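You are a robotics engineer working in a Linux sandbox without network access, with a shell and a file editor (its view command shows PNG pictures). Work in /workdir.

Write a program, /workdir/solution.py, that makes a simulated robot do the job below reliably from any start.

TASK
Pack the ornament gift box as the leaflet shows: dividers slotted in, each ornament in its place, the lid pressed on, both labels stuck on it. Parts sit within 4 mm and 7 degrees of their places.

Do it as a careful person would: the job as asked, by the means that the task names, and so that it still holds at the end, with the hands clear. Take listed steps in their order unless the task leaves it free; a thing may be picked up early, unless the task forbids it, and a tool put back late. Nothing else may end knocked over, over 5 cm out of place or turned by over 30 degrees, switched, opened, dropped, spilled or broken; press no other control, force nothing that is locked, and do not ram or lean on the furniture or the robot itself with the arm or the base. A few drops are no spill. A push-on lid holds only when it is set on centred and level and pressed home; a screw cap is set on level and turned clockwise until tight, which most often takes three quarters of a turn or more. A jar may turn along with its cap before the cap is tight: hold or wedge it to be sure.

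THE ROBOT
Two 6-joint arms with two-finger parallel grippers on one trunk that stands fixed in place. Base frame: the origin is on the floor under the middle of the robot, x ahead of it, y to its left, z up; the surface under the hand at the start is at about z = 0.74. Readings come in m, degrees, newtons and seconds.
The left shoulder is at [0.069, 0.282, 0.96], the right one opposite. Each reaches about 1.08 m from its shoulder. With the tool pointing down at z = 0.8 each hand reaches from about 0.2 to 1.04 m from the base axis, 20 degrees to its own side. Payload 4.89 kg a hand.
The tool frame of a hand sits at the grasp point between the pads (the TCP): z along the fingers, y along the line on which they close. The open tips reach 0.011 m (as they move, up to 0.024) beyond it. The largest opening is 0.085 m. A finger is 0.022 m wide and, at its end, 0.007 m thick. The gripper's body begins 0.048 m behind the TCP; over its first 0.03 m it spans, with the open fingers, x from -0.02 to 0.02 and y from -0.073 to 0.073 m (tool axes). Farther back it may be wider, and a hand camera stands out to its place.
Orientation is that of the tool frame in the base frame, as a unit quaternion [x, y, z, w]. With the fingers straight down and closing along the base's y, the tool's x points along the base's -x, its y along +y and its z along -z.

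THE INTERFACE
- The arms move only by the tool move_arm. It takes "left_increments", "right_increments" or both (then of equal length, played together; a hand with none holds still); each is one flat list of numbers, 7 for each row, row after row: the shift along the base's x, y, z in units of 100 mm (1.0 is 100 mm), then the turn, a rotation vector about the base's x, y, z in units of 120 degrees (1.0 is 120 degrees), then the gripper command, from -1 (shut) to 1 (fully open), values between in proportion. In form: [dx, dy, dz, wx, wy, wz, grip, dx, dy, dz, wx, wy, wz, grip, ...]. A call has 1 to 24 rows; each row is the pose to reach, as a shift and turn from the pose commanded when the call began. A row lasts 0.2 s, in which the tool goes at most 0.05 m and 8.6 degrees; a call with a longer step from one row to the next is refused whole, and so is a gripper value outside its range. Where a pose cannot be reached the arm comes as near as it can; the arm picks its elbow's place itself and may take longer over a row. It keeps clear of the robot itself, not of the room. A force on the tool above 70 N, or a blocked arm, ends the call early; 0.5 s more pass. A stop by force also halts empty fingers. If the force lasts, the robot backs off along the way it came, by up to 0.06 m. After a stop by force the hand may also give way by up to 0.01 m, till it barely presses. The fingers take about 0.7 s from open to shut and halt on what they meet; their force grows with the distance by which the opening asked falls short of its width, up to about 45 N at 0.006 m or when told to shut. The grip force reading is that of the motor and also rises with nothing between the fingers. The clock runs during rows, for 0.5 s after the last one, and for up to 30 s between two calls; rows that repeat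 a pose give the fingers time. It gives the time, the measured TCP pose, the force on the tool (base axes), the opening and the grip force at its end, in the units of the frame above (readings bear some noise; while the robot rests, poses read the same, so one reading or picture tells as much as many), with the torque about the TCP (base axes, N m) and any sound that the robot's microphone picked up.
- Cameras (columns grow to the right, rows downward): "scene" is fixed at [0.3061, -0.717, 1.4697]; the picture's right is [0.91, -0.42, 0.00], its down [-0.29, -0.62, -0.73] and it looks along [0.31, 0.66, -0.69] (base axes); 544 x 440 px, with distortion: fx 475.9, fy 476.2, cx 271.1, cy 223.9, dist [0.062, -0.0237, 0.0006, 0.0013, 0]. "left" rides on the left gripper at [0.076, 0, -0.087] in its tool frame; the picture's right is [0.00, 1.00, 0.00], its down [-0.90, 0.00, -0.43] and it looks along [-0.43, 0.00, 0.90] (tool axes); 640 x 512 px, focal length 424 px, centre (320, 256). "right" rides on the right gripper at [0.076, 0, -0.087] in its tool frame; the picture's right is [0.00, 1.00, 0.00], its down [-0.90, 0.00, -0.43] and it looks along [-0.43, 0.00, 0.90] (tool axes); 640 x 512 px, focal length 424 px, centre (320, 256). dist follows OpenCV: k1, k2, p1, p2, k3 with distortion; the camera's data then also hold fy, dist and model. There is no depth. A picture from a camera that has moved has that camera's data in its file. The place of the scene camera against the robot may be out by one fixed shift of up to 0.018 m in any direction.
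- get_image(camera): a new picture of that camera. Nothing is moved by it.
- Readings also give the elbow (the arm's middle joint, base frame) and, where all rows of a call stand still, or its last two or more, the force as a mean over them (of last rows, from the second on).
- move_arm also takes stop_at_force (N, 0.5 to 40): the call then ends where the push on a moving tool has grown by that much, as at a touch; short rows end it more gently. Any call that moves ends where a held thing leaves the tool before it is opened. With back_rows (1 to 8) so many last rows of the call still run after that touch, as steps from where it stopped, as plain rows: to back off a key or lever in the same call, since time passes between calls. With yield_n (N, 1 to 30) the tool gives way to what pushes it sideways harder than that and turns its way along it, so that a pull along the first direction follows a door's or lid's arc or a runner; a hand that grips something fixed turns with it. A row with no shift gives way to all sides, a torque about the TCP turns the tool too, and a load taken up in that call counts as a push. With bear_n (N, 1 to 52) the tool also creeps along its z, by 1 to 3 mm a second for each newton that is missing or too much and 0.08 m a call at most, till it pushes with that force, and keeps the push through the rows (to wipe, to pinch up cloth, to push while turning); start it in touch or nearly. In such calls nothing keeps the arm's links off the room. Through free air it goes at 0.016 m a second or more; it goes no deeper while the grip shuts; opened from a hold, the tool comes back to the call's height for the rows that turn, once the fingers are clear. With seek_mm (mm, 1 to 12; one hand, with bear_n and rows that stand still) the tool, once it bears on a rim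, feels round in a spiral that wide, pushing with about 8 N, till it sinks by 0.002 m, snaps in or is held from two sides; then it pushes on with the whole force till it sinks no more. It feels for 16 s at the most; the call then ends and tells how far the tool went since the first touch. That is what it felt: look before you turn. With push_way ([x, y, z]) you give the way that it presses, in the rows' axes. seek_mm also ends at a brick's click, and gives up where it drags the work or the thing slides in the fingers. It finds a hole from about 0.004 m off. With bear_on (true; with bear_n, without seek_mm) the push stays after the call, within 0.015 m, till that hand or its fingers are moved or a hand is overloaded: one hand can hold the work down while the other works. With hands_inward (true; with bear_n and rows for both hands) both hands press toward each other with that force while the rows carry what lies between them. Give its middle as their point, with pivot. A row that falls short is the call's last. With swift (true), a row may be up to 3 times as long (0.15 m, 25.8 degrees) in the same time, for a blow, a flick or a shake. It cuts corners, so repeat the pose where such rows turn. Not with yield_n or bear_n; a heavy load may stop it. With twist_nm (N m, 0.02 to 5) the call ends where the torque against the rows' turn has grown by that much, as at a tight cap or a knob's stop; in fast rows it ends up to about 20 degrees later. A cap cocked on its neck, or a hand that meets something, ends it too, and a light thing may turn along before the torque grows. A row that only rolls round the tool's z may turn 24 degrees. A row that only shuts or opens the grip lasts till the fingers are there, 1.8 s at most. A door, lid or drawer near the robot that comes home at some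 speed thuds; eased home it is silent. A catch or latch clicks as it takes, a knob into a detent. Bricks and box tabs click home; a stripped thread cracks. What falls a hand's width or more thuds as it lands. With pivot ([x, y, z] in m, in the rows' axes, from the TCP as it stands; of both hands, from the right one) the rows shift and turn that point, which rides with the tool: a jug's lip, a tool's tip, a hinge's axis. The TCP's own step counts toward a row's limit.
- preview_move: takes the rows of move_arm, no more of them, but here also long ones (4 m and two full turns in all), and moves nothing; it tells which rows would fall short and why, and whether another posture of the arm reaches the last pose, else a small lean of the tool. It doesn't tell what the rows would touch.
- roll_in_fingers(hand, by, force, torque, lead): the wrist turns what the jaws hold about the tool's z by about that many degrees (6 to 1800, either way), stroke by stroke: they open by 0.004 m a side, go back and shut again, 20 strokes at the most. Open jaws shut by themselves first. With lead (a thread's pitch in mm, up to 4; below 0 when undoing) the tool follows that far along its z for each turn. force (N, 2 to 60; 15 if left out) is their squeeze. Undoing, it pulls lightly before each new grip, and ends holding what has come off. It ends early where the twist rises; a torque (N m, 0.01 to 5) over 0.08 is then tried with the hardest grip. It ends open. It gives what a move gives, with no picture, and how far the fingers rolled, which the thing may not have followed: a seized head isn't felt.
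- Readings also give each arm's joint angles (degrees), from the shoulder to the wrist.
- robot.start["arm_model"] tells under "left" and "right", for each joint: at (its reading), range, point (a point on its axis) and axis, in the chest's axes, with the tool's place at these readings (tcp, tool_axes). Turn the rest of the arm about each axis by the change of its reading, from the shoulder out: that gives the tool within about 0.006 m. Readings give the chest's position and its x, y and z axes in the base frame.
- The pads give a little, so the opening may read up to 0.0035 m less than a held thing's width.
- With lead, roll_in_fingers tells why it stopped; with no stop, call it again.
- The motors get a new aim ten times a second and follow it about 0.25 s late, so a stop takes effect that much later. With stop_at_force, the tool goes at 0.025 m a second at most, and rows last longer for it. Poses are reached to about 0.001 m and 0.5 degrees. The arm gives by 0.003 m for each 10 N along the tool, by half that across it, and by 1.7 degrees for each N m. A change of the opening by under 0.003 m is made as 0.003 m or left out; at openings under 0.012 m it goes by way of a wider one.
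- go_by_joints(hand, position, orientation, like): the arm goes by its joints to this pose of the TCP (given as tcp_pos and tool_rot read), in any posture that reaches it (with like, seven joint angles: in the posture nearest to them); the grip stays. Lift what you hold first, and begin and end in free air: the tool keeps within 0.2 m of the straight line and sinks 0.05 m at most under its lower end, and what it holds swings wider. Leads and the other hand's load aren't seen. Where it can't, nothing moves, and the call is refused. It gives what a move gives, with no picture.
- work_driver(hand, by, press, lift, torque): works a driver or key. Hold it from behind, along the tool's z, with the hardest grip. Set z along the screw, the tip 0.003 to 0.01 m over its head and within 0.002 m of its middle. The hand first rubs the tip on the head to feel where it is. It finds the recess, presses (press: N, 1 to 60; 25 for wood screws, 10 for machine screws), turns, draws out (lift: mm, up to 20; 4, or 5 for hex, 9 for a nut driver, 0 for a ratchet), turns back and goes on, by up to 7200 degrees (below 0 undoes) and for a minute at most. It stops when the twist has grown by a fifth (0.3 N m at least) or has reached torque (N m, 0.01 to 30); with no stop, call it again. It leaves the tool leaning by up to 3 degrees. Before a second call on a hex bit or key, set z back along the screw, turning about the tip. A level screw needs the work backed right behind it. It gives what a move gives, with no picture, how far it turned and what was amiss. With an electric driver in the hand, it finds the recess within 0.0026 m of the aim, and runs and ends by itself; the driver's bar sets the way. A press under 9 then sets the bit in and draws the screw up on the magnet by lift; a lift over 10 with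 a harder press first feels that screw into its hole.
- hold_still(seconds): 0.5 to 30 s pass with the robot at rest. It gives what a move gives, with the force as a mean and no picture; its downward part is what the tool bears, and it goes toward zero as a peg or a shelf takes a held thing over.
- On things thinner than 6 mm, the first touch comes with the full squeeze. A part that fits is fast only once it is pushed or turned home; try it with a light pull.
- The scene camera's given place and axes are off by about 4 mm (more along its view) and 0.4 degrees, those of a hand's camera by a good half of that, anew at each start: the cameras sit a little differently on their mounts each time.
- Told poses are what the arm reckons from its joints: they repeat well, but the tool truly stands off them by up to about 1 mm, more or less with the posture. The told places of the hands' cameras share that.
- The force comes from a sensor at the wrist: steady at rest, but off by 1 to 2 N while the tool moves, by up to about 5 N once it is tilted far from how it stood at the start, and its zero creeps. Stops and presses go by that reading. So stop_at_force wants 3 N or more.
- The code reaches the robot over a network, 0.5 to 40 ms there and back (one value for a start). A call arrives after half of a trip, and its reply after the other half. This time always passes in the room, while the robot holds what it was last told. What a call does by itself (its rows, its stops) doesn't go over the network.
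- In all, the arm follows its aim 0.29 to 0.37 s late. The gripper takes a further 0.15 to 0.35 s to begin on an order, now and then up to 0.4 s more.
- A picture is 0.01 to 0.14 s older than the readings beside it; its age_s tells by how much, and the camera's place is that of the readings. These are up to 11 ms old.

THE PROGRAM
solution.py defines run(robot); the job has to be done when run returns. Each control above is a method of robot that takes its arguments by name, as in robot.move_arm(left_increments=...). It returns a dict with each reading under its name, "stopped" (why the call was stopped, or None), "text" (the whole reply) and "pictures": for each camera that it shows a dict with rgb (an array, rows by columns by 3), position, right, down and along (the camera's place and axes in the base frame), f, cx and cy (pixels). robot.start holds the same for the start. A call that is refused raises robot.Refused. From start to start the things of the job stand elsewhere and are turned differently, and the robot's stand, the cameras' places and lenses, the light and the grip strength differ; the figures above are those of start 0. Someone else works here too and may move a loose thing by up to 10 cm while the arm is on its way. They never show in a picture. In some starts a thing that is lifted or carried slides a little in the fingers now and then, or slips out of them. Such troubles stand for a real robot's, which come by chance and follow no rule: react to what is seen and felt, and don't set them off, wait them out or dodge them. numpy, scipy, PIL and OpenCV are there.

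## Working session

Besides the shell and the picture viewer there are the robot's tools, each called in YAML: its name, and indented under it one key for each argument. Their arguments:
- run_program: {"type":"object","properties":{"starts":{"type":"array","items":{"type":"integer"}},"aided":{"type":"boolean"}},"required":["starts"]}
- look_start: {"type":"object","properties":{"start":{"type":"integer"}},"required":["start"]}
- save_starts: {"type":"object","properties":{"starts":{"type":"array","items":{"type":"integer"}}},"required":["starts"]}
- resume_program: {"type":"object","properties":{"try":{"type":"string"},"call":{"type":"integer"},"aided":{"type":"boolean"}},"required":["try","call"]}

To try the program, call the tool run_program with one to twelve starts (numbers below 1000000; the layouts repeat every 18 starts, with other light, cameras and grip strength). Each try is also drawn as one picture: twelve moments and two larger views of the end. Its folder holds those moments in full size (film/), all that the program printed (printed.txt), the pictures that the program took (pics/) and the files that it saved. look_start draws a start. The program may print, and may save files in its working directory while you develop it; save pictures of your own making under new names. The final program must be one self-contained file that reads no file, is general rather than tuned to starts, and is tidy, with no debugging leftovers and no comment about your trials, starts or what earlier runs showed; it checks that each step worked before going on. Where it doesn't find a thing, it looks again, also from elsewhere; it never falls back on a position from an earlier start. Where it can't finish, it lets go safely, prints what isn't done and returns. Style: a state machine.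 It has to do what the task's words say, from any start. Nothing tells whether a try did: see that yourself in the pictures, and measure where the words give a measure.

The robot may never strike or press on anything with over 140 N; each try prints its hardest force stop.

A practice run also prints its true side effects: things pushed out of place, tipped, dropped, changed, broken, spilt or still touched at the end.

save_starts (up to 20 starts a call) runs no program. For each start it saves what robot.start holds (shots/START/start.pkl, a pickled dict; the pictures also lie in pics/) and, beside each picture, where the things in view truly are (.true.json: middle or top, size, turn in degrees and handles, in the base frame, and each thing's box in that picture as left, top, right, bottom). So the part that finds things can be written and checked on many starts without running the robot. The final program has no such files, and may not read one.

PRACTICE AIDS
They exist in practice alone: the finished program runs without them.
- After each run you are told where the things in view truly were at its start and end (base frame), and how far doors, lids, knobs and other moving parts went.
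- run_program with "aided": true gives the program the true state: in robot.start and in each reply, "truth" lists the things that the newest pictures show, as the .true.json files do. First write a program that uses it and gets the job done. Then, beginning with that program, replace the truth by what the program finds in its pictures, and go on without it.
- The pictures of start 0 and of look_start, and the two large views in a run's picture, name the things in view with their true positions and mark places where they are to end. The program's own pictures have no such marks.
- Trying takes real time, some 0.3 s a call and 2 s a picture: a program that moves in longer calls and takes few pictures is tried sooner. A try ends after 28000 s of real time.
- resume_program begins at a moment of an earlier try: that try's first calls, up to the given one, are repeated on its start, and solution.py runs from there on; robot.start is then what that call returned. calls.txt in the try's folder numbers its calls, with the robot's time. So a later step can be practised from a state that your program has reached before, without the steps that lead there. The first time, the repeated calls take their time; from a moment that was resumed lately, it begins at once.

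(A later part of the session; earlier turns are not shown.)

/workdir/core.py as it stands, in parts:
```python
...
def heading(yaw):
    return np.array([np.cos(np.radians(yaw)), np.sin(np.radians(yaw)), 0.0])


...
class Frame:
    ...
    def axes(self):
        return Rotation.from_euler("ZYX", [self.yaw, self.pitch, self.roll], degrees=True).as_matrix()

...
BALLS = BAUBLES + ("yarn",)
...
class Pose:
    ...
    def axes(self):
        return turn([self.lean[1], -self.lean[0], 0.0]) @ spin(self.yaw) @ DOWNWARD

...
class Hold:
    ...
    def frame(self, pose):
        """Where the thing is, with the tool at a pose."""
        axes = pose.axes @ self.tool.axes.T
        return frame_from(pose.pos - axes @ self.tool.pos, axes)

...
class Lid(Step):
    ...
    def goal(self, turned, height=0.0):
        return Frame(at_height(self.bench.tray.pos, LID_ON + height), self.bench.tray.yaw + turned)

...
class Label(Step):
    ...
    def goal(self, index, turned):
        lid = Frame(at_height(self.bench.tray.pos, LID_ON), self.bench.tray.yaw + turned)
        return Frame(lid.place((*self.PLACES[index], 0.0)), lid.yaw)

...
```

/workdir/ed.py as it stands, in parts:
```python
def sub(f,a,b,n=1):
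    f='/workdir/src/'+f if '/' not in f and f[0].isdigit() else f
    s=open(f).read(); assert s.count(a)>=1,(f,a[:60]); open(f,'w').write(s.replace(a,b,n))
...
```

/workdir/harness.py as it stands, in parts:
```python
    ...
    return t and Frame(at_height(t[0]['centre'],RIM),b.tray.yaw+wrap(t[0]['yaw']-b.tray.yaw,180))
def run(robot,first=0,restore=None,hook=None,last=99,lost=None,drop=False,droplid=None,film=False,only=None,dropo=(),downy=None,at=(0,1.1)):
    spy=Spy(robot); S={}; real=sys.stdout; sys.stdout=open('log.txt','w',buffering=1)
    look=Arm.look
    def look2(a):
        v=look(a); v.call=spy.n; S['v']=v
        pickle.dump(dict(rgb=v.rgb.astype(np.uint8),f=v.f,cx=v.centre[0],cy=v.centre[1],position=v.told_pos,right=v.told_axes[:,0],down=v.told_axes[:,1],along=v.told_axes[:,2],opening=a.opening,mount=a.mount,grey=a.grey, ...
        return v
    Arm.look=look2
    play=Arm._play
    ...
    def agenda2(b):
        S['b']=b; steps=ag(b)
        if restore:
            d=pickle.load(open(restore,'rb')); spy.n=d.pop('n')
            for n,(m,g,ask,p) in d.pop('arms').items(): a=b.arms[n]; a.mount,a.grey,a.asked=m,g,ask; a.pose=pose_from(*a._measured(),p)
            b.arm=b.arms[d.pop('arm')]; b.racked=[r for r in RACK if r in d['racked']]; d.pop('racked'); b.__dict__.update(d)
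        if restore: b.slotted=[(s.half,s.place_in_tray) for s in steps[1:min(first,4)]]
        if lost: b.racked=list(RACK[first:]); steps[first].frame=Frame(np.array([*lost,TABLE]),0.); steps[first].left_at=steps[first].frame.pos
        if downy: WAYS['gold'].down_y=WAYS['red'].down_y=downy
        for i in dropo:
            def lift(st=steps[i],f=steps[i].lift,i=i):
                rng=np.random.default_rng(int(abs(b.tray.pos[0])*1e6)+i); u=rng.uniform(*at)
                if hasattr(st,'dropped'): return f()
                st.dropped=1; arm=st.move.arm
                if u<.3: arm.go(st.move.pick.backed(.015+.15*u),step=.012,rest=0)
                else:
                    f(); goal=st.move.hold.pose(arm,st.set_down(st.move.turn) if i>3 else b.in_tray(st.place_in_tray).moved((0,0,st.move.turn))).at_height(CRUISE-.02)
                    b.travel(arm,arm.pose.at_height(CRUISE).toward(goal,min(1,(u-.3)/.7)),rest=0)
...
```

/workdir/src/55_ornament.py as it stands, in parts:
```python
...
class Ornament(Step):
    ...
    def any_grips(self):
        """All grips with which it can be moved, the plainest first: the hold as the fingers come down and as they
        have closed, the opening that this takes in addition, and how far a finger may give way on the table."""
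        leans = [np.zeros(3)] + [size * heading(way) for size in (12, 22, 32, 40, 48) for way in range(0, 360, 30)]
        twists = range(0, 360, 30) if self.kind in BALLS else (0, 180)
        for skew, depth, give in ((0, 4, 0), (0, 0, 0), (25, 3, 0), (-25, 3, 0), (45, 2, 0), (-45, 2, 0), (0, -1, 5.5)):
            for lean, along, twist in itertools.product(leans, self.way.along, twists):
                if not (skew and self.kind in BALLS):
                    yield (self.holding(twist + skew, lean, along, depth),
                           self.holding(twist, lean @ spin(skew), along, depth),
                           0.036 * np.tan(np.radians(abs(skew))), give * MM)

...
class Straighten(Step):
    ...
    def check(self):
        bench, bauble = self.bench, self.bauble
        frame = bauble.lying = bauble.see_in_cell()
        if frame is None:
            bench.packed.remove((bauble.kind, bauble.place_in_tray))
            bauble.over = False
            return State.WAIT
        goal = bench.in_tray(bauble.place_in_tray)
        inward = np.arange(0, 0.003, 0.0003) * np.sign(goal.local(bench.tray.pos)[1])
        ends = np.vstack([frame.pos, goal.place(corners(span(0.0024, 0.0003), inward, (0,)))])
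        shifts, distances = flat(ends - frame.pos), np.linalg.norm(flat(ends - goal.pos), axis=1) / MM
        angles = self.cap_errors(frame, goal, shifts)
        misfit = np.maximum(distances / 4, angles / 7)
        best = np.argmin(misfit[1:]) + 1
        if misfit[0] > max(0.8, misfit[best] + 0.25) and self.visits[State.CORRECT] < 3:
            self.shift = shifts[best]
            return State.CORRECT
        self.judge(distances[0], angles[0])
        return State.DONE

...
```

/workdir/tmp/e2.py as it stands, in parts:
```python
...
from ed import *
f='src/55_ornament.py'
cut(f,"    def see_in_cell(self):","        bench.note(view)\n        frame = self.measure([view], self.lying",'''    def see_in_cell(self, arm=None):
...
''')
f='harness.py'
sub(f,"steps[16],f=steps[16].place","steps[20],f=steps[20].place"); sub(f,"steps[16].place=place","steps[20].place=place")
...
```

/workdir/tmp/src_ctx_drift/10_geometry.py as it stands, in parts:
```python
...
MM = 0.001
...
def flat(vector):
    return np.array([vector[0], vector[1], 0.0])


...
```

run_program:
  starts: [72,73,74,75,76,77,78,79,80,81]
  aided: true

```text
start 72: the program ran to its end; ended at 1098 s after 601 calls; force stops 0; side effects: none; picture: runs/098_start72/film.png
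truly, at the start (base frame, m): large kraft tray middle [0.674, -0.017, 0.762], turned -93.0 degrees; long divider middle [0.795, -0.017, 0.764], turned -89.0 degrees; short divider middle [0.829, -0.016, 0.764], turned -89.0 degrees; short divider middle [0.863, -0.015, 0.764], turned -89.0 degrees; red bauble middle [0.613, 0.172, 0.764], turned 70.0 degrees; red bauble middle [0.479, 0.311, 0.76], turned 46.0 degrees; gold bauble middle [0.717, 0.26, 0.764], turned -2.0 degrees; gold bauble middle [0.827, 0.187, 0.764], turned -169.0 degrees; red yarn ball middle [0.83, 0.093, 0.756], turned 101.0 degrees; red yarn ball middle [0.407, 0.286, 0.756], turned -175.0 degrees; gilded pine cone middle [0.731, 0.325, 0.759], turned -180.0 degrees; gilded pine cone middle [0.732, 0.205, 0.759], turned 0.0 degrees; berry sprig middle [0.717, 0.413, 0.757], turned 57.0 degrees; cinnamon bundle middle [0.845, 0.329, 0.756], turned -90.0 degrees; berry sprig middle [0.509, 0.053, 0.754], turned 179.0 degrees; cinnamon bundle middle [1.006, 0.342, 0.752], turned -86.0 degrees
truly, at the end (base frame, m): large kraft tray middle [0.673, -0.019, 0.762], turned -94.0 degrees; long divider middle [0.673, -0.018, 0.762], turned -94.0 degrees; short divider middle [0.677, 0.039, 0.762], turned 175.0 degrees; short divider middle [0.669, -0.075, 0.762], turned 177.0 degrees; red bauble middle [0.62, 0.071, 0.763], turned -18.0 degrees; red bauble middle [0.726, -0.111, 0.763], turned 157.0 degrees; gold bauble middle [0.606, -0.101, 0.763], turned 141.0 degrees; gold bauble middle [0.74, 0.062, 0.763], turned -177.0 degrees; red yarn ball middle [0.704, 0.062, 0.76], turned 36.0 degrees; red yarn ball middle [0.642, -0.102, 0.76], turned 103.0 degrees; gilded pine cone middle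 [0.691, -0.103, 0.76], turned -5.0 degrees; gilded pine cone middle [0.654, 0.066, 0.76], turned 177.0 degrees; berry sprig middle [0.695, -0.022, 0.758], turned -4.0 degrees; cinnamon bundle middle [0.612, -0.014, 0.756], turned -95.0 degrees; berry sprig middle [0.651, -0.017, 0.758], turned 176.0 degrees; cinnamon bundle middle [0.734, -0.023, 0.756], turned -93.0 degrees
st red bauble (setting an array element with a sequence. The requested array has an inhomogeneous shape after 1 dimensions. The detected shape was (3,) + inhomogeneous part.); straightening the second red bauble (setting an array element with a sequence. The requested array has an inhomogeneous shape after 1 dimensions. The detected shape was (3,) + inhomogeneous part.)
calls 601 pics 131 t 1098.4

start 73: the program ran to its end; ended at 1179 s after 617 calls; force stops 0; side effects: none; picture: runs/098_start73/film.png
truly, at the start (base frame, m): large kraft tray middle [0.718, -0.04, 0.762], turned -91.0 degrees; long divider middle [0.84, -0.054, 0.764], turned -100.0 degrees; short divider middle [0.874, -0.06, 0.764], turned -100.0 degrees; short divider middle [0.907, -0.066, 0.764], turned -100.0 degrees; red bauble middle [0.585, 0.425, 0.76], turned -40.0 degrees; red bauble middle [0.57, 0.105, 0.76], turned -2.0 degrees; gold bauble middle [0.462, 0.294, 0.76], turned -93.0 degrees; gold bauble middle [0.675, 0.185, 0.764], turned -102.0 degrees; red yarn ball middle [0.593, -0.073, 0.756], turned -86.0 degrees; red yarn ball middle [0.571, 0.207, 0.756], turned 78.0 degrees; gilded pine cone middle [0.773, 0.32, 0.759], turned 180.0 degrees; gilded pine cone middle [0.773, 0.2, 0.759], turned 0.0 degrees; berry sprig middle [0.856, 0.285, 0.758], turned 148.0 degrees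; cinnamon bundle middle [0.903, 0.152, 0.756], turned -95.0 degrees; berry sprig middle [1.008, 0.29, 0.754], turned 35.0 degrees; cinnamon bundle middle [0.813, 0.462, 0.752], turned 32.0 degrees
truly, at the end (base frame, m): large kraft tray middle [0.719, -0.039, 0.762], turned -91.0 degrees; long divider middle [0.719, -0.039, 0.762], turned -91.0 degrees; short divider middle [0.719, 0.019, 0.762], turned 179.0 degrees; short divider middle [0.718, -0.096, 0.762], turned 179.0 degrees; red bauble middle [0.777, -0.126, 0.763], turned 172.0 degrees; red bauble middle [0.659, 0.05, 0.763], turned 8.0 degrees; gold bauble middle [0.656, -0.124, 0.763], turned 7.0 degrees; gold bauble middle [0.779, 0.046, 0.763], turned 171.0 degrees; red yarn ball middle [0.744, 0.043, 0.76], turned -142.0 degrees; red yarn ball middle [0.693, -0.122, 0.76], turned 20.0 degrees; gilded pine cone middle [0.742, -0.123, 0.76], turned -2.0 degrees; gilded pine cone middle [0.695, 0.046, 0.76], turned -179.0 degrees; berry sprig middle [0.697, -0.038, 0.758], turned 179.0 degrees; cinnamon bundle middle [0.657, -0.039, 0.756], turned -91.0 degrees; berry sprig middle [0.74, -0.038, 0.758], turned -1.0 degrees; cinnamon bundle middle [0.778, -0.04, 0.756], turned 89.0 degrees
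st red bauble (setting an array element with a sequence. The requested array has an inhomogeneous shape after 1 dimensions. The detected shape was (3,) + inhomogeneous part.); straightening the second red bauble (setting an array element with a sequence. The requested array has an inhomogeneous shape after 1 dimensions. The detected shape was (3,) + inhomogeneous part.)
calls 617 pics 134 t 1178.6

start 74: the program ran to its end; ended at 1098 s after 608 calls; force stops 0; side effects: none; picture: runs/098_start74/film.png
truly, at the start (base frame, m): large kraft tray middle [0.46, 0.019, 0.762], turned 175.0 degrees; long divider middle [0.673, -0.016, 0.764], turned -73.0 degrees; short divider middle [0.705, -0.006, 0.764], turned -73.0 degrees; short divider middle [0.738, 0.003, 0.764], turned -73.0 degrees; red bauble middle [0.395, 0.298, 0.76], turned -24.0 degrees; red bauble middle [0.645, 0.492, 0.756], turned 125.0 degrees; gold bauble middle [0.338, 0.161, 0.76], turned -31.0 degrees; gold bauble middle [0.508, 0.212, 0.764], turned 23.0 degrees; red yarn ball middle [0.727, 0.388, 0.76], turned 85.0 degrees; red yarn ball middle [0.717, 0.463, 0.756], turned 27.0 degrees; gilded pine cone middle [0.623, 0.37, 0.759], turned 180.0 degrees; gilded pine cone middle [0.623, 0.25, 0.759], turned 0.0 degrees; berry sprig middle [0.812, 0.305, 0.754], turned -7.0 degrees; cinnamon bundle middle [0.437, 0.448, 0.752], turned -158.0 degrees; berry sprig middle [0.678, 0.248, 0.758], turned 0.0 degrees; cinnamon bundle middle [0.741, 0.188, 0.756], turned 81.0 degrees
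truly, at the end (base frame, m): large kraft tray middle [0.458, 0.02, 0.762], turned 174.0 degrees; long divider middle [0.457, 0.02, 0.762], turned 174.0 degrees; short divider middle [0.4, 0.026, 0.762], turned -96.0 degrees; short divider middle [0.514, 0.014, 0.762], turned -95.0 degrees; red bauble middle [0.367, -0.032, 0.763], turned -20.0 degrees; red bauble middle [0.549, 0.071, 0.763], turned -133.0 degrees; gold bauble middle [0.378, 0.089, 0.763], turned -64.0 degrees; gold bauble middle [0.538, -0.049, 0.763], turned 90.0 degrees; red yarn ball middle [0.376, 0.053, 0.76], turned 84.0 degrees; red yarn ball middle [0.538, -0.012, 0.76], turned 25.0 degrees; gilded pine cone middle [0.543, 0.037, 0.76], turned 84.0 degrees; gilded pine cone middle [0.371, 0.004, 0.76], turned -94.0 degrees; berry sprig middle [0.46, 0.042, 0.758], turned 84.0 degrees; cinnamon bundle middle [0.463, 0.081, 0.756], turned 175.0 degrees; berry sprig middle [0.454, -0.002, 0.758], turned -95.0 degrees; cinnamon bundle middle [0.451, -0.041, 0.756], turned 174.0 degrees
st red bauble (setting an array element with a sequence. The requested array has an inhomogeneous shape after 1 dimensions. The detected shape was (3,) + inhomogeneous part.); straightening the second red bauble (setting an array element with a sequence. The requested array has an inhomogeneous shape after 1 dimensions. The detected shape was (3,) + inhomogeneous part.)
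calls 608 pics 137 t 1098.5

start 75: the program ran to its end; ended at 1141 s after 608 calls; force stops 0; side effects: none; picture: runs/098_start75/film.png
truly, at the start (base frame, m): large kraft tray middle [0.437, -0.062, 0.762], turned 95.0 degrees; long divider middle [0.659, -0.07, 0.764], turned -90.0 degrees; short divider middle [0.693, -0.07, 0.764], turned -90.0 degrees; short divider middle [0.727, -0.07, 0.764], turned -90.0 degrees; red bauble middle [0.377, 0.151, 0.76], turned 170.0 degrees; red bauble middle [0.598, 0.032, 0.76], turned -106.0 degrees; gold bauble middle [0.73, 0.046, 0.76], turned -179.0 degrees; gold bauble middle [0.74, 0.16, 0.764], turned 3.0 degrees; red yarn ball middle [0.427, 0.336, 0.756], turned -38.0 degrees; red yarn ball middle [0.718, 0.253, 0.76], turned -147.0 degrees; gilded pine cone middle [0.623, 0.32, 0.759], turned 180.0 degrees; gilded pine cone middle [0.623, 0.2, 0.759], turned 0.0 degrees; berry sprig middle [0.654, 0.407, 0.757], turned -150.0 degrees; cinnamon bundle middle [0.79, 0.402, 0.754], turned 58.0 degrees; berry sprig middle [0.524, 0.389, 0.758], turned -22.0 degrees; cinnamon bundle middle [0.876, 0.25, 0.752], turned -34.0 degrees
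truly, at the end (base frame, m): large kraft tray middle [0.443, -0.065, 0.762], turned 94.0 degrees; long divider middle [0.443, -0.064, 0.762], turned -86.0 degrees; short divider middle [0.439, -0.007, 0.762], turned -176.0 degrees; short divider middle [0.447, -0.122, 0.762], turned -176.0 degrees; red bauble middle [0.51, -0.147, 0.763], turned 56.0 degrees; red bauble middle [0.377, 0.016, 0.763], turned -177.0 degrees; gold bauble middle [0.498, 0.024, 0.763], turned -166.0 degrees; gold bauble middle [0.389, -0.156, 0.763], turned -175.0 degrees; red yarn ball middle [0.462, 0.021, 0.76], turned -108.0 degrees; red yarn ball middle [0.425, -0.15, 0.76], turned 143.0 degrees; gilded pine cone middle [0.474, -0.146, 0.76], turned 3.0 degrees; gilded pine cone middle [0.413, 0.016, 0.76], turned -175.0 degrees; berry sprig middle [0.465, -0.063, 0.758], turned 4.0 degrees; cinnamon bundle middle [0.505, -0.062, 0.756], turned -87.0 degrees; berry sprig middle [0.421, -0.066, 0.758], turned -176.0 degrees; cinnamon bundle middle [0.382, -0.068, 0.756], turned -87.0 degrees
st red bauble (setting an array element with a sequence. The requested array has an inhomogeneous shape after 1 dimensions. The detected shape was (3,) + inhomogeneous part.); straightening the second red bauble (setting an array element with a sequence. The requested array has an inhomogeneous shape after 1 dimensions. The detected shape was (3,) + inhomogeneous part.)
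calls 608 pics 133 t 1140.6

start 76: the program ran to its end; ended at 1149 s after 611 calls; force stops 0; side effects: none; picture: runs/098_start76/film.png
truly, at the start (base frame, m): large kraft tray middle [0.58, -0.016, 0.762], turned -130.0 degrees; long divider middle [0.894, -0.064, 0.764], turned -90.0 degrees; short divider middle [0.928, -0.064, 0.764], turned -90.0 degrees; short divider middle [0.962, -0.064, 0.764], turned -90.0 degrees; red bauble middle [0.552, 0.286, 0.76], turned 63.0 degrees; red bauble middle [0.726, 0.196, 0.764], turned 8.0 degrees; gold bauble middle [0.784, 0.003, 0.76], turned 159.0 degrees; gold bauble middle [0.81, 0.098, 0.76], turned -7.0 degrees; red yarn ball middle [0.557, 0.189, 0.756], turned -68.0 degrees; red yarn ball middle [0.729, 0.39, 0.76], turned 122.0 degrees; gilded pine cone middle [0.815, 0.37, 0.759], turned 178.0 degrees; gilded pine cone middle [0.811, 0.25, 0.759], turned -2.0 degrees; berry sprig middle [0.638, 0.401, 0.757], turned 46.0 degrees; cinnamon bundle middle [1.117, 0.328, 0.752], turned -97.0 degrees; berry sprig middle [1.03, 0.25, 0.754], turned 27.0 degrees; cinnamon bundle middle [0.913, 0.184, 0.756], turned -153.0 degrees
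truly, at the end (base frame, m): large kraft tray middle [0.579, -0.012, 0.762], turned -131.0 degrees; long divider middle [0.58, -0.011, 0.762], turned -131.0 degrees; short divider middle [0.617, 0.032, 0.762], turned 138.0 degrees; short divider middle [0.542, -0.055, 0.762], turned 140.0 degrees; red bauble middle [0.569, -0.117, 0.763], turned 132.0 degrees; red bauble middle [0.59, 0.093, 0.763], turned -56.0 degrees; gold bauble middle [0.68, 0.013, 0.763], turned 145.0 degrees; gold bauble middle [0.479, -0.037, 0.763], turned 144.0 degrees; red yarn ball middle [0.507, -0.059, 0.76], turned -7.0 degrees; gilded pine cone middle [0.544, -0.091, 0.76], turned -42.0 degrees; berry sprig middle [0.563, 0.004, 0.758], turned 139.0 degrees; cinnamon bundle middle [0.625, -0.051, 0.756], turned -131.0 degrees; berry sprig middle [0.596, -0.026, 0.758], turned -41.0 degrees; cinnamon bundle middle [0.532, 0.027, 0.756], turned -130.0 degrees; striped price label middle [0.574, -0.097, 0.786], turned 49.0 degrees; plain caution label middle [0.664, 0.005, 0.786], turned 49.0 degrees
st red bauble (setting an array element with a sequence. The requested array has an inhomogeneous shape after 1 dimensions. The detected shape was (3,) + inhomogeneous part.); straightening the second red bauble (setting an array element with a sequence. The requested array has an inhomogeneous shape after 1 dimensions. The detected shape was (3,) + inhomogeneous part.)
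calls 611 pics 133 t 1148.7

start 77: the program ran to its end; ended at 1182 s after 622 calls; force stops 0; side effects: none; picture: runs/098_start77/film.png
truly, at the start (base frame, m): large kraft tray middle [0.637, -0.036, 0.762], turned 127.0 degrees; long divider middle [0.893, -0.009, 0.764], turned -87.0 degrees; short divider middle [0.927, -0.008, 0.764], turned -87.0 degrees; short divider middle [0.961, -0.006, 0.764], turned -87.0 degrees; red bauble middle [0.562, 0.324, 0.76], turned 161.0 degrees; red bauble middle [0.641, 0.254, 0.76], turned -29.0 degrees; gold bauble middle [0.687, 0.143, 0.764], turned 26.0 degrees; gold bauble middle [0.807, 0.116, 0.76], turned 96.0 degrees; red yarn ball middle [0.701, 0.41, 0.756], turned -96.0 degrees; red yarn ball middle [0.803, 0.25, 0.76], turned -25.0 degrees; gilded pine cone middle [0.824, 0.315, 0.759], turned 179.0 degrees; gilded pine cone middle [0.822, 0.195, 0.759], turned -1.0 degrees; berry sprig middle [1.027, 0.331, 0.754], turned -158.0 degrees; cinnamon bundle middle [0.794, 0.458, 0.752], turned -140.0 degrees; berry sprig middle [0.823, -0.094, 0.754], turned 157.0 degrees; cinnamon bundle middle [0.919, 0.284, 0.756], turned -152.0 degrees
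truly, at the end (base frame, m): large kraft tray middle [0.643, -0.032, 0.762], turned 127.0 degrees; long divider middle [0.642, -0.032, 0.762], turned 127.0 degrees; short divider middle [0.608, 0.014, 0.762], turned 37.0 degrees; short divider middle [0.676, -0.078, 0.762], turned 37.0 degrees; red bauble middle [0.742, -0.065, 0.763], turned 81.0 degrees; red bauble middle [0.542, 0.001, 0.763], turned -77.0 degrees; gold bauble middle [0.638, 0.073, 0.763], turned -38.0 degrees; gold bauble middle [0.645, -0.138, 0.763], turned 50.0 degrees; red yarn ball middle [0.672, -0.114, 0.76], turned -147.0 degrees; red yarn ball middle [0.611, 0.051, 0.76], turned -67.0 degrees; gilded pine cone middle [0.711, -0.084, 0.76], turned 35.0 degrees; gilded pine cone middle [0.573, 0.019, 0.76], turned -142.0 degrees; berry sprig middle [0.66, -0.02, 0.758], turned 37.0 degrees; cinnamon bundle middle [0.69, 0.003, 0.756], turned -53.0 degrees; berry sprig middle [0.624, -0.046, 0.758], turned -143.0 degrees; cinnamon bundle middle [0.593, -0.068, 0.756], turned 127.0 degrees
st red bauble (setting an array element with a sequence. The requested array has an inhomogeneous shape after 1 dimensions. The detected shape was (3,) + inhomogeneous part.); straightening the second red bauble (setting an array element with a sequence. The requested array has an inhomogeneous shape after 1 dimensions. The detected shape was (3,) + inhomogeneous part.)
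calls 622 pics 133 t 1181.8

start 78: the program ran to its end; ended at 1146 s after 617 calls; force stops 0; side effects: none; picture: runs/098_start78/film.png
truly, at the start (base frame, m): large kraft tray middle [0.63, -0.041, 0.762], turned -10.0 degrees; long divider middle [0.838, -0.016, 0.764], turned -90.0 degrees; short divider middle [0.872, -0.016, 0.764], turned -90.0 degrees; short divider middle [0.906, -0.016, 0.764], turned -90.0 degrees; red bauble middle [0.571, 0.378, 0.76], turned 68.0 degrees; red bauble middle [0.657, 0.098, 0.76], turned 83.0 degrees; gold bauble middle [0.706, 0.23, 0.764], turned -105.0 degrees; gold bauble middle [0.502, 0.184, 0.76], turned -94.0 degrees; red yarn ball middle [0.761, 0.09, 0.756], turned -51.0 degrees; red yarn ball middle [0.559, 0.272, 0.756], turned -1.0 degrees; gilded pine cone middle [0.773, 0.32, 0.759], turned 180.0 degrees; gilded pine cone middle [0.773, 0.2, 0.759], turned 0.0 degrees; berry sprig middle [0.858, 0.456, 0.754], turned -62.0 degrees; cinnamon bundle middle [0.842, 0.33, 0.756], turned -92.0 degrees; berry sprig middle [0.828, 0.198, 0.758], turned 0.0 degrees; cinnamon bundle middle [0.993, 0.295, 0.752], turned 132.0 degrees
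truly, at the end (base frame, m): large kraft tray middle [0.629, -0.039, 0.762], turned -11.0 degrees; long divider middle [0.628, -0.039, 0.762], turned 169.0 degrees; short divider middle [0.572, -0.029, 0.762], turned -100.0 degrees; short divider middle [0.684, -0.049, 0.762], turned -100.0 degrees; red bauble middle [0.724, 0.004, 0.763], turned 52.0 degrees; red bauble middle [0.533, -0.082, 0.763], turned 64.0 degrees; gold bauble middle [0.703, -0.114, 0.763], turned -67.0 degrees; gold bauble middle [0.555, 0.036, 0.763], turned -83.0 degrees; red yarn ball middle [0.549, 0.001, 0.76], turned -35.0 degrees; red yarn ball middle [0.706, -0.078, 0.76], turned 4.0 degrees; gilded pine cone middle [0.714, -0.029, 0.76], turned 78.0 degrees; gilded pine cone middle [0.541, -0.048, 0.76], turned -99.0 degrees; berry sprig middle [0.633, -0.017, 0.758], turned 79.0 degrees; cinnamon bundle middle [0.619, -0.099, 0.756], turned -11.0 degrees; berry sprig middle [0.624, -0.061, 0.758], turned -100.0 degrees; cinnamon bundle middle [0.64, 0.021, 0.756], turned 170.0 degrees
st red bauble (setting an array element with a sequence. The requested array has an inhomogeneous shape after 1 dimensions. The detected shape was (3,) + inhomogeneous part.); straightening the second red bauble (setting an array element with a sequence. The requested array has an inhomogeneous shape after 1 dimensions. The detected shape was (3,) + inhomogeneous part.)
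calls 617 pics 135 t 1145.7

start 79: the program ran to its end; ended at 1140 s after 611 calls; force stops 0; side effects: none; picture: runs/098_start79/film.png
truly, at the start (base frame, m): large kraft tray middle [0.67, 0.025, 0.762], turned -90.0 degrees; long divider middle [0.794, 0.014, 0.764], turned -95.0 degrees; short divider middle [0.828, 0.011, 0.764], turned -95.0 degrees; short divider middle [0.862, 0.009, 0.764], turned -95.0 degrees; red bauble middle [0.663, 0.25, 0.766], turned -90.0 degrees; gold bauble middle [0.409, 0.154, 0.76], turned -32.0 degrees; gold bauble middle [0.643, 0.189, 0.764], turned -60.0 degrees; red yarn ball middle [0.824, 0.358, 0.76], turned 122.0 degrees; red yarn ball middle [0.831, 0.427, 0.76], turned 52.0 degrees; gilded pine cone middle [0.723, 0.37, 0.759], turned 180.0 degrees; gilded pine cone middle [0.723, 0.25, 0.759], turned 0.0 degrees; berry sprig middle [0.527, 0.071, 0.754], turned 9.0 degrees; cinnamon bundle middle [0.737, 0.506, 0.752], turned 39.0 degrees; berry sprig middle [0.817, 0.24, 0.758], turned 97.0 degrees; cinnamon bundle middle [0.994, 0.297, 0.752], turned 141.0 degrees; striped price label middle [0.512, -0.193, 0.78], turned -3.0 degrees
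truly, at the end (base frame, m): large kraft tray middle [0.659, -0.027, 0.762], turned -90.0 degrees; long divider middle [0.659, -0.028, 0.762], turned -90.0 degrees; short divider middle [0.659, 0.029, 0.762], turned 180.0 degrees; short divider middle [0.658, -0.085, 0.762], turned 180.0 degrees; red bauble middle [0.719, -0.113, 0.763], turned -42.0 degrees; red bauble middle [0.599, 0.058, 0.763], turned -171.0 degrees; gold bauble middle [0.598, -0.113, 0.763], turned 106.0 degrees; gold bauble middle [0.719, 0.058, 0.763], turned -133.0 degrees; red yarn ball middle [0.683, 0.058, 0.76], turned 25.0 degrees; red yarn ball middle [0.635, -0.11, 0.76], turned -40.0 degrees; gilded pine cone middle [0.683, -0.11, 0.76], turned -2.0 degrees; gilded pine cone middle [0.634, 0.058, 0.76], turned -179.0 degrees; berry sprig middle [0.635, -0.027, 0.758], turned 180.0 degrees; cinnamon bundle middle [0.719, -0.027, 0.756], turned -90.0 degrees; berry sprig middle [0.68, -0.028, 0.758], turned 0.0 degrees; cinnamon bundle middle [0.597, -0.028, 0.756], turned 90.0 degrees
st red bauble (setting an array element with a sequence. The requested array has an inhomogeneous shape after 1 dimensions. The detected shape was (3,) + inhomogeneous part.); straightening the second red bauble (setting an array element with a sequence. The requested array has an inhomogeneous shape after 1 dimensions. The detected shape was (3,) + inhomogeneous part.)
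calls 611 pics 138 t 1140.4

start 80: the program ran to its end; ended at 1145 s after 606 calls; force stops 0; side effects: none; picture: runs/098_start80/film.png
truly, at the start (base frame, m): large kraft tray middle [0.662, -0.011, 0.762], turned 5.0 degrees; long divider middle [0.829, -0.058, 0.764], turned -79.0 degrees; short divider middle [0.862, -0.052, 0.764], turned -79.0 degrees; short divider middle [0.896, -0.045, 0.764], turned -79.0 degrees; red bauble middle [0.995, 0.304, 0.76], turned -84.0 degrees; red bauble middle [0.746, 0.421, 0.76], turned -143.0 degrees; gold bauble middle [0.46, 0.214, 0.76], turned 66.0 degrees; gold bauble middle [0.592, 0.231, 0.76], turned 51.0 degrees; red yarn ball middle [0.892, 0.118, 0.756], turned -155.0 degrees; red yarn ball middle [0.488, 0.34, 0.756], turned -113.0 degrees; gilded pine cone middle [0.773, 0.32, 0.759], turned 180.0 degrees; gilded pine cone middle [0.773, 0.2, 0.759], turned 0.0 degrees; berry sprig middle [0.828, 0.324, 0.758], turned 0.0 degrees; cinnamon bundle middle [1.004, 0.39, 0.752], turned 144.0 degrees; berry sprig middle [0.573, 0.432, 0.754], turned -12.0 degrees; cinnamon bundle middle [0.917, 0.214, 0.756], turned 178.0 degrees
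truly, at the end (base frame, m): large kraft tray middle [0.663, -0.013, 0.762], turned 5.0 degrees; long divider middle [0.664, -0.013, 0.762], turned -175.0 degrees; short divider middle [0.721, -0.008, 0.762], turned -85.0 degrees; short divider middle [0.606, -0.018, 0.762], turned -85.0 degrees; red bauble middle [0.584, -0.08, 0.763], turned 66.0 degrees; red bauble middle [0.745, 0.055, 0.763], turned 120.0 degrees; gold bauble middle [0.573, 0.041, 0.763], turned 99.0 degrees; gold bauble middle [0.756, -0.065, 0.763], turned -91.0 degrees; red yarn ball middle [0.748, -0.03, 0.76], turned -141.0 degrees; red yarn ball middle [0.578, 0.005, 0.76], turned -88.0 degrees; gilded pine cone middle [0.583, -0.046, 0.76], turned -84.0 degrees; gilded pine cone middle [0.743, 0.019, 0.76], turned 94.0 degrees; berry sprig middle [0.662, 0.009, 0.758], turned 95.0 degrees; cinnamon bundle middle [0.668, -0.074, 0.756], turned -176.0 degrees; berry sprig middle [0.664, -0.034, 0.758], turned -85.0 degrees; cinnamon bundle middle [0.657, 0.048, 0.756], turned -174.0 degrees
st red bauble (setting an array element with a sequence. The requested array has an inhomogeneous shape after 1 dimensions. The detected shape was (3,) + inhomogeneous part.); straightening the second red bauble (setting an array element with a sequence. The requested array has an inhomogeneous shape after 1 dimensions. The detected shape was (3,) + inhomogeneous part.)
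calls 606 pics 132 t 1145.0

start 81: the program ran to its end; ended at 1082 s after 594 calls; force stops 0; side effects: none; picture: runs/098_start81/film.png
truly, at the start (base frame, m): large kraft tray middle [0.579, -0.052, 0.762], turned 3.0 degrees; long divider middle [0.774, -0.123, 0.764], turned -108.0 degrees; short divider middle [0.806, -0.133, 0.764], turned -108.0 degrees; short divider middle [0.839, -0.143, 0.764], turned -108.0 degrees; red bauble middle [0.586, 0.366, 0.764], turned -52.0 degrees; red bauble middle [0.85, 0.432, 0.76], turned -161.0 degrees; gold bauble middle [0.624, 0.152, 0.76], turned 83.0 degrees; gold bauble middle [0.496, 0.169, 0.76], turned -129.0 degrees; red yarn ball middle [0.748, 0.091, 0.756], turned -80.0 degrees; red yarn ball middle [0.589, 0.167, 0.76], turned -90.0 degrees; gilded pine cone middle [0.723, 0.32, 0.759], turned 180.0 degrees; gilded pine cone middle [0.723, 0.2, 0.759], turned 0.0 degrees; berry sprig middle [0.914, 0.316, 0.754], turned -24.0 degrees; cinnamon bundle middle [0.787, 0.323, 0.756], turned -74.0 degrees; berry sprig middle [0.778, 0.198, 0.758], turned 0.0 degrees; cinnamon bundle middle [0.837, 0.197, 0.756], turned -90.0 degrees
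truly, at the end (base frame, m): large kraft tray middle [0.582, -0.056, 0.762], turned 3.0 degrees; long divider middle [0.583, -0.056, 0.762], turned -177.0 degrees; short divider middle [0.64, -0.054, 0.762], turned -87.0 degrees; short divider middle [0.526, -0.059, 0.762], turned -88.0 degrees; red bauble middle [0.665, 0.009, 0.763], turned -73.0 degrees; red bauble middle [0.498, -0.12, 0.763], turned -86.0 degrees; gold bauble middle [0.672, -0.112, 0.763], turned -76.0 degrees; gold bauble middle [0.494, 0.001, 0.763], turned -95.0 degrees; red yarn ball middle [0.667, -0.077, 0.76], turned -50.0 degrees; red yarn ball middle [0.497, -0.036, 0.76], turned -58.0 degrees; gilded pine cone middle [0.5, -0.084, 0.76], turned -86.0 degrees; gilded pine cone middle [0.664, -0.027, 0.76], turned 91.0 degrees; berry sprig middle [0.584, -0.079, 0.758], turned -87.0 degrees; cinnamon bundle middle [0.584, -0.118, 0.756], turned 2.0 degrees; berry sprig middle [0.581, -0.035, 0.758], turned 93.0 degrees; cinnamon bundle middle [0.578, 0.004, 0.756], turned 3.0 degrees
st red bauble (setting an array element with a sequence. The requested array has an inhomogeneous shape after 1 dimensions. The detected shape was (3,) + inhomogeneous part.); straightening the second red bauble (setting an array element with a sequence. The requested array has an inhomogeneous shape after 1 dimensions. The detected shape was (3,) + inhomogeneous part.)
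calls 594 pics 133 t 1081.9
```

```bash
cd /workdir && python3 judge.py 98; python3 sm.py 98 | cut -c1-330 | sed 's/1[6-9]:FAIL[^|]*|//g'; grep -n "def corners" -A6 src/10_geometry.py; grep -n "def span" -A4 src/*.py; grep -n "^#16" -A8 runs/098_start72/log.txt | cut -c1-200
```

```text
098_start72 12
098_start73 12
098_start74 12
098_start75 12
098_start76 12
098_start77 12 cinnamon(0.3,-1.8 a0 t60)
098_start78 12
098_start79 12
098_start80 12
098_start81 12
red 20 mean [ 0.2 -0.9  0.  49.5] sd [0.9 0.7 0.  1.5] max 2.1
gold 20 mean [ 0.2 -1.   0.  49.8] sd [0.9 0.9 0.  1.1] max 2.8
yarn 20 mean [-0.2 -0.4  0.  41.1] sd [ 1.   0.7  0.  47.4] max 2.0
cone 20 mean [-0.5  0.2  0.  90. ] sd [0.9 0.6 1.3 0. ] max 2.1
sprig 20 mean [0.3 0.4 0.2 0. ] sd [0.8 0.8 0.3 0. ] max 2.3
cinnamon 20 mean [-0.2  0.6  0.1  3. ] sd [ 0.9  0.9  0.7 13.1] max 2.1
098_start72 4:1,1 | 5:1,-1 C2 | 6:-0,-1 | 7:0,-1 | 8:2,-0 | 9:-1,-1 | 10:2,-1 | 11:-2,-1 | 12:1,1 | 13:1,1 A1 | 14:2,0 | 15:-0,0 |     21:s0.6,0.0 | 22:s1.0,0.0
098_start73 4:2,1 | 5:0,-0 | 6:-2,-0 | 7:1,-0 | 8:2,-2 | 9:-1,-1 | 10:4,-1 | 11:-2,-2 | 12:-1,1 | 13:0,-1 A1 | 14:1,-1 C2 | 15:1,0 A1 |     21:s2.5,-0.5 | 22:s1.2,-1.3
098_start74 4:0,0 C2 | 5:-0,1 | 6:0,0 | 7:0,-1 | 8:2,-1 | 9:-2,-2 | 10:1,-1 | 11:-1,-1 t45 A1 | 12:-0,-0 | 13:1,1 | 14:2,-0 F1 | 15:-1,0 F1 |     21:s1.2,0.0 | 22:s0.0,0.0
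098_start75 4:-2,2 | 5:1,-0 C2 | 6:0,-1 | 7:-0,0 | 8:1,-1 | 9:-3,-0 | 10:0,-0 | 11:-2,-1 | 12:0,1 | 13:-1,-0 | 14:-0,1 | 15:-0,0 C2 LEFT1 |     21:s1.7,0.0 | 22:s2.1,0.0
098_start76 4:-1,1 C2 | 5:2,-0 | 6:-1,-0 | 7:1,-0 | 8:1,-2 | 9:-1,-2 | 10:2,-1 | 11:-1,-1 | 12:-1,1 | 13:0,-1 A1 | 14:2,1 | 15:-0,-0 A1 |     21:s1.6,-0.5 | 22:s0.8,0.0
098_start77 4:-1,0 C2 | 5:1,-1 | 6:2,-0 | 7:1,1 | 8:2,-1 | 9:-1,0 | 10:2,-1 | 11:-1,-2 | 12:1,1 | 13:-0,-0 t60 A1 LEFT1 | 14:1,1 | 15:-0,0 A1 |     21:s1.7,0.0 | 22:s1.7,0.0
098_start78 4:1,1 | 5:1,1 | 6:2,-1 | 7:1,-1 | 8:1,1 | 9:-2,-1 | 10:2,-2 | 11:-2,-2 | 12:-0,-1 | 13:-0,1 A1 | 14:1,-0 | 15:0,2 A1 |     20:F1 <the fingers closed to 31.3 mm> | 21:s1.7,0.0 | 22:s1.2,0.0
098_start79 4:1,0 | 5:1,-2 | 6:1,-1 | 7:1,-1 C2 | 8:1,-1 | 9:-2,-0 | 10:2,-1 | 11:-2,-1 | 12:-1,2 A1 | 13:-0,-0 | 14:1,2 | 15:-1,-1 |     21:s1.7,0.0 | 22:s1.7,0.0
098_start80 4:-1,0 C2 | 5:1,0 | 6:-1,0 | 7:1,0 | 8:3,-2 F1 | 9:-1,0 | 10:3,-2 | 11:-0,-0 | 12:-2,-0 | 13:-1,1 A1 | 14:1,-1 | 15:-2,0 |     21:s2.3,0.0 | 22:s0.8,0.0
098_start81 4:-1,0 | 5:1,1 | 6:0,-1 | 7:0,-0 | 8:2,0 A1 | 9:-1,-1 | 10:1,-3 | 11:-3,-1 | 12:0,-0 | 13:-1,2 F1 | 14:-0,-1 | 15:1,1 |     21:s1.2,0.0 | 22:s0.8,0.0
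101:def corners(xs, ys, zs):
102-    return np.array(list(itertools.product(xs, ys, zs)), float)
103-
src/25_outline.py:86:def span(half, step):
src/25_outline.py-87-    count = int(round(half / step))
src/25_outline.py-88-    return np.arange(-count, count + 1) * step
src/25_outline.py-89-
src/25_outline.py-90-
100:#16 straightening the first gold bauble  @432 t=801
101-   find>check @432 cpu 0
102-straightening the first gold bauble: setting an array element with a sequence. The requested array has an inhomogeneous shape after 1 dimensions. The detected shape was (3,) + inhomogeneous part.
103-   recover>check @434 cpu 0
104-straightening the first gold bauble: setting an array element with a sequence. The requested array has an inhomogeneous shape after 1 dimensions. The detected shape was (3,) + inhomogeneous part.
105-   recover>check @436 cpu 0
106-straightening the first gold bauble: setting an array element with a sequence. The requested array has an inhomogeneous shape after 1 dimensions. The detected shape was (3,) + inhomogeneous part.
107-   recover>check @438 cpu 0
108-straightening the first gold bauble: setting an array element with a sequence. The requested array has an inhomogeneous shape after 1 dimensions. The detected shape was (3,) + inhomogeneous part.
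```

```bash
cd /workdir
grep -n "def flat" -A3 src/10_geometry.py; python3 - <<'EOF'
from ed import *
sub('src/55_ornament.py',"shifts, distances = flat(ends - frame.pos), np.linalg.norm(flat(ends - goal.pos), axis=1) / MM","shifts, distances = (ends - frame.pos) * (1, 1, 0), np.linalg.norm((ends - goal.pos)[:, :2], axis=1) / MM")
EOF
sh build.sh; grep -n "^#13" -A16 runs/098_start77/log.txt | cut -c1-190; python3 tr.py 98:77 cinnamon 340 400; awk '/^-- the second cinn/{p=1} /^-- the first berry/{p=0} p' runs/098_start77/moves.txt | cut -c1-150 | head -40
```

```text
58:def flat(vector):
59-    return np.array([vector[0], vector[1], 0.0])
60-
61-
76:#13 the second cinnamon bundle  @335 t=647
77-   find>pick @337 cpu 0
78-   pick>set_aside @345 cpu 1 left lean 12 yaw 40 open 42 w 28.1 ASIDE
79-      ! 347 stopped in row 14 (left hand): the held thing left the tool; the commanded pose is now the w 25.2
80-   set_aside>find @351 cpu 0
81-   find>pick @355 cpu 0
82-   pick>place @363 cpu 0 right lean 0 yaw -8 open 42 w 28.1 
83-   place>check @372 cpu 1 trayerr [-0.5  1.1 -0.2]
84-   check>correct @374 cpu 0 err [ -0.5 -17.2  -0. ] trayerr [-0.5  1.3 -0.3] TRUE [ -0.5 -18.2   0. ] tilt 60
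85-   correct>check @378 cpu 0
86-   check>done @380 cpu 0 err [-0.4 -1.   0.5] seen 1.0 0.5 trayerr [-0.5  0.2 -0.3] TRUE [-0.1 -0.4  0. ] tilt 60
87-#14 the first berry sprig  @380 t=736
88-   find>pick @382 cpu 0
89-   pick>place @391 cpu 0 right lean 0 yaw 65 open 44 w 25.9 
90-   place>check @397 cpu 0 trayerr [-0.3  0.3 -0.3]
91-   check>correct @399 cpu 0 err [ 0.2  9.3 -1.4] trayerr [ 0.2  0.3 -0.2] TRUE [0.7 9.1 0. ] tilt 0
92-   correct>check @403 cpu 0
0355 find [-23.8 184.5   8. ] y-135 t60 [ 1.3 61.6 12. ] y0 t0
0365 place [  1.5 -46.2 101. ] y-180 t53 [ 1.3 61.6 12. ] y0 t0
0367 place [ 51.5 -46.3 101. ] y-180 t53 [ 1.3 61.6 12. ] y0 t0
0374 check [ -0.5 -42.2  12. ] y-180 t60 [ 1.3 61.6 12. ] y0 t0
0380 check [ -0.1 -60.   12. ] y-180 t60 [ 1.5 60.2 12. ] y0 t0
-- the second cinnamon bundle find
336 l t652 [814.4 449.3 867.3] F [0.6 0.9 0.7] T [-110.   60.   80.] w 85.1 rows 17 stop None 
-- the second cinnamon bundle pick
338 l t656 [782.7 449.8 821. ] F [0.  0.3 0.2] T [-30.   0.  10.] w 85.1 rows 15 stop None 
340 l t658 [782.6 449.8 821.3] F [ 0.3  0.6 -0.5] T [-60.  30.  20.] w 42.2 rows 2 stop None 
341 l t659 [785.1 452.2 804.9] F [-0.1  0.4  0. ] T [-50. -20.  20.] w 42.2 rows 1 stop None 
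342 l t661 [790.7 456.8 770.4] F [0.1 0.7 0.6] T [-90.  40.  10.] w 42.2 rows 9 stop 6 
343 l t663 [790.7 456.9 770.5] F [-0.3  0.5  0.4] T [-70. -20.  10.] w 28.1 rows 2 stop None 
344 l t664 [790.7 456.8 770.5] F [0.2 0.7 0.7] T [-100.   40.   20.] w 28.1 rows 2 stop None 
345 l t666 [780.6 448.6 828.8] F [ 0.9  0.6 -0.6] T [-50. 110.  30.] w 28.1 rows 6 stop None 
-- the second cinnamon bundle set_aside
346 l t671 [604.8  56.1 880.1] F [0.5 1.2 0.1] T [-150.   70.   40.] w 28.1 rows 22 stop None 
347 l t674 [ 508.6 -160.2  805.8] F [0.2 0.8 0.1] T [-80.  20.  50.] w 25.2 rows 14 stop None stopped in row 14 (left hand): the held thing left the t
348 l t676 [ 508.6 -160.1  805.8] F [0.5 1.  0.4] T [-90.  50.  50.] w 25.2 rows 2 stop None 
349 l t678 [ 509.1 -160.5  780.2] F [0.4 0.8 0.9] T [-90.  70.  60.] w 25.2 rows 9 stop 4 stopped in row 9 (left hand): the force on the tool changed 
350 l t679 [ 509.1 -160.5  780.3] F [0.4 1.  0.8] T [-110.   50.   60.] w 35.2 rows 2 stop None 
351 l t681 [ 519.2 -161.8  820.1] F [ 1.2  1.6 -0.6] T [-210.  190.   60.] w 35.2 rows 4 stop None 
-- the second cinnamon bundle find
352 l t686 [ 427.3  232.  1034.1] F [0.8 0.2 0.5] T [ 10. 120.  40.] w 35.2 rows 22 stop None 
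353 l t688 [ 400.1  350.  1079.5] F [0.5 0.1 0.5] T [ 0. 70. 30.] w 35.2 rows 8 stop None 
354 r t691 [ 529.3 -159.7  862.2] F [ 0.   1.4 -1.2] T [-170.   70.  100.] w 85.1 rows 13 stop None 
-- the second cinnamon bundle pick
356 r t694 [ 505.5 -164.6  822.4] F [-0.1 -0.3 -0.2] T [40. 10. 40.] w 85.1 rows 9 stop None 
358 r t696 [ 505.4 -164.5  822.3] F [ 0.  -0.3  0.1] T [50. 20. 30.] w 42.5 rows 2 stop None 
359 r t697 [ 505.7 -164.4  803.6] F [ 0.4 -0.4 -0.1] T [80. 70. 40.] w 42.5 rows 1 stop None 
360 r t699 [ 505.6 -164.2  768.6] F [-0.4 -0.2  0.1] T [ 40. -30.  50.] w 42.5 rows 9 stop 6 
361 r t701 [ 505.6 -164.2  768.6] F [-0.4 -0.1  0.2] T [ 10. -50.  50.] w 28.1 rows 2 stop None 
362 r t702 [ 505.6 -164.2  768.6] F [-0.3 -0.1  0. ] T [ 20. -40.  50.] w 28.1 rows 2 stop None 
363 r t704 [ 505.4 -164.4  828.5] F [-0.4 -0.4 -0.8] T [ 60. -50.  10.] w 28.1 rows 6 stop None 
-- the second cinnamon bundle place
364 r t707 [675.2  -5.3 860.4] F [ 0.2 -0.4 -0.1] T [60. 30. 30.] w 27.8 rows 12 stop None 
366 r t709 [645.4  34.5 860.3] F [ 0.4 -0.2 -1.1] T [50. 60. 30.] w 27.8 rows 4 stop None 
368 r t710 [675.   -5.5 860.4] F [-0.3  0.2 -0.8] T [-30. -20.  30.] w 27.8 rows 3 stop None 
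369 r t711 [675.3  -7.3 828.8] F [ 0.6  0.3 -1. ] T [-50. 110.  30.] w 27.8 rows 1 stop None 
370 r t715 [675.4  -7.5 774.3] F [0.  0.  0.1] T [-10.  20.  30.] w 27.8 rows 14 stop 4 
371 r t716 [675.4  -7.5 774.2] F [ 0.1 -0.1  0. ] T [20. 40. 30.] w 31.4 rows 2 stop None 
372 r t718 [675.2  -7.5 824.2] F [-0.2  0.2 -0.7] T [-30. -10.  20.] w 31.4 rows 7 stop None 
-- the second cinnamon bundle check
373 r t720 [677.  -34.1 896.2] F [ 0.   0.3 -0.4] T [-40.  20.  40.] w 85.1 rows 8 stop None 
-- the second cinnamon bundle correct
```

```bash
cd /workdir && python3 - <<'EOF'
from ed import *
f='src/55_ornament.py'
sub(f,'''        for skew, depth, give in ((0, 4, 0), (0, 0, 0), (25, 3, 0), (-25, 3, 0), (45, 2, 0), (-45, 2, 0), (0, -1, 5.5)):
            for lean, along, twist in itertools.product(leans, self.way.along, twists):
                if not (skew and self.kind in BALLS):
''','''        styles = (0, 7, 0), (0, 4, 0), (0, 0, 0), (25, 3, 0), (-25, 3, 0), (45, 2, 0), (-45, 2, 0), (0, -1, 5.5)
        for skew, depth, give in styles:
            for lean, along, twist in itertools.product(leans, self.way.along, twists):
                if not ((skew or depth > 4) and self.kind in BALLS):
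''')
f='harness.py'
sub(f,"at=(0,1.1)):","at=(0,1.1),rolled=None):")
sub(f,"        for i in dropo:","""        for i,(dx,dy) in (rolled or {}).items():
            st=steps[i]
            def sd(turned=0.,st=st,f=st.set_down,dx=dx,dy=dy):
                g=f(turned); return replace(g,pos=g.pos+dx*MM*g.axes[:,0]+dy*MM*np.sign(st.place_in_tray[1])*heading(b.tray.yaw+90))
            def pk(st=st,f=st.pick,dx=dx):
                t=core.CAP_TILT; core.CAP_TILT=t+3.27*dx
                try: return f()
                finally: core.CAP_TILT=t
            st.set_down,st.pick=sd,pk
        for i in dropo:""")
EOF
sh build.sh; cat > solution.py <<'EOF'
import sys; sys.path.insert(0,'/workdir')
import harness, core
def run(robot): harness.run(robot,only=(0,1,2,3,8,9,10,11,16,17,18,19),rolled={8:(3,0),9:(0,-3),11:(-3,0)})
EOF
```

```text
(no output)
```

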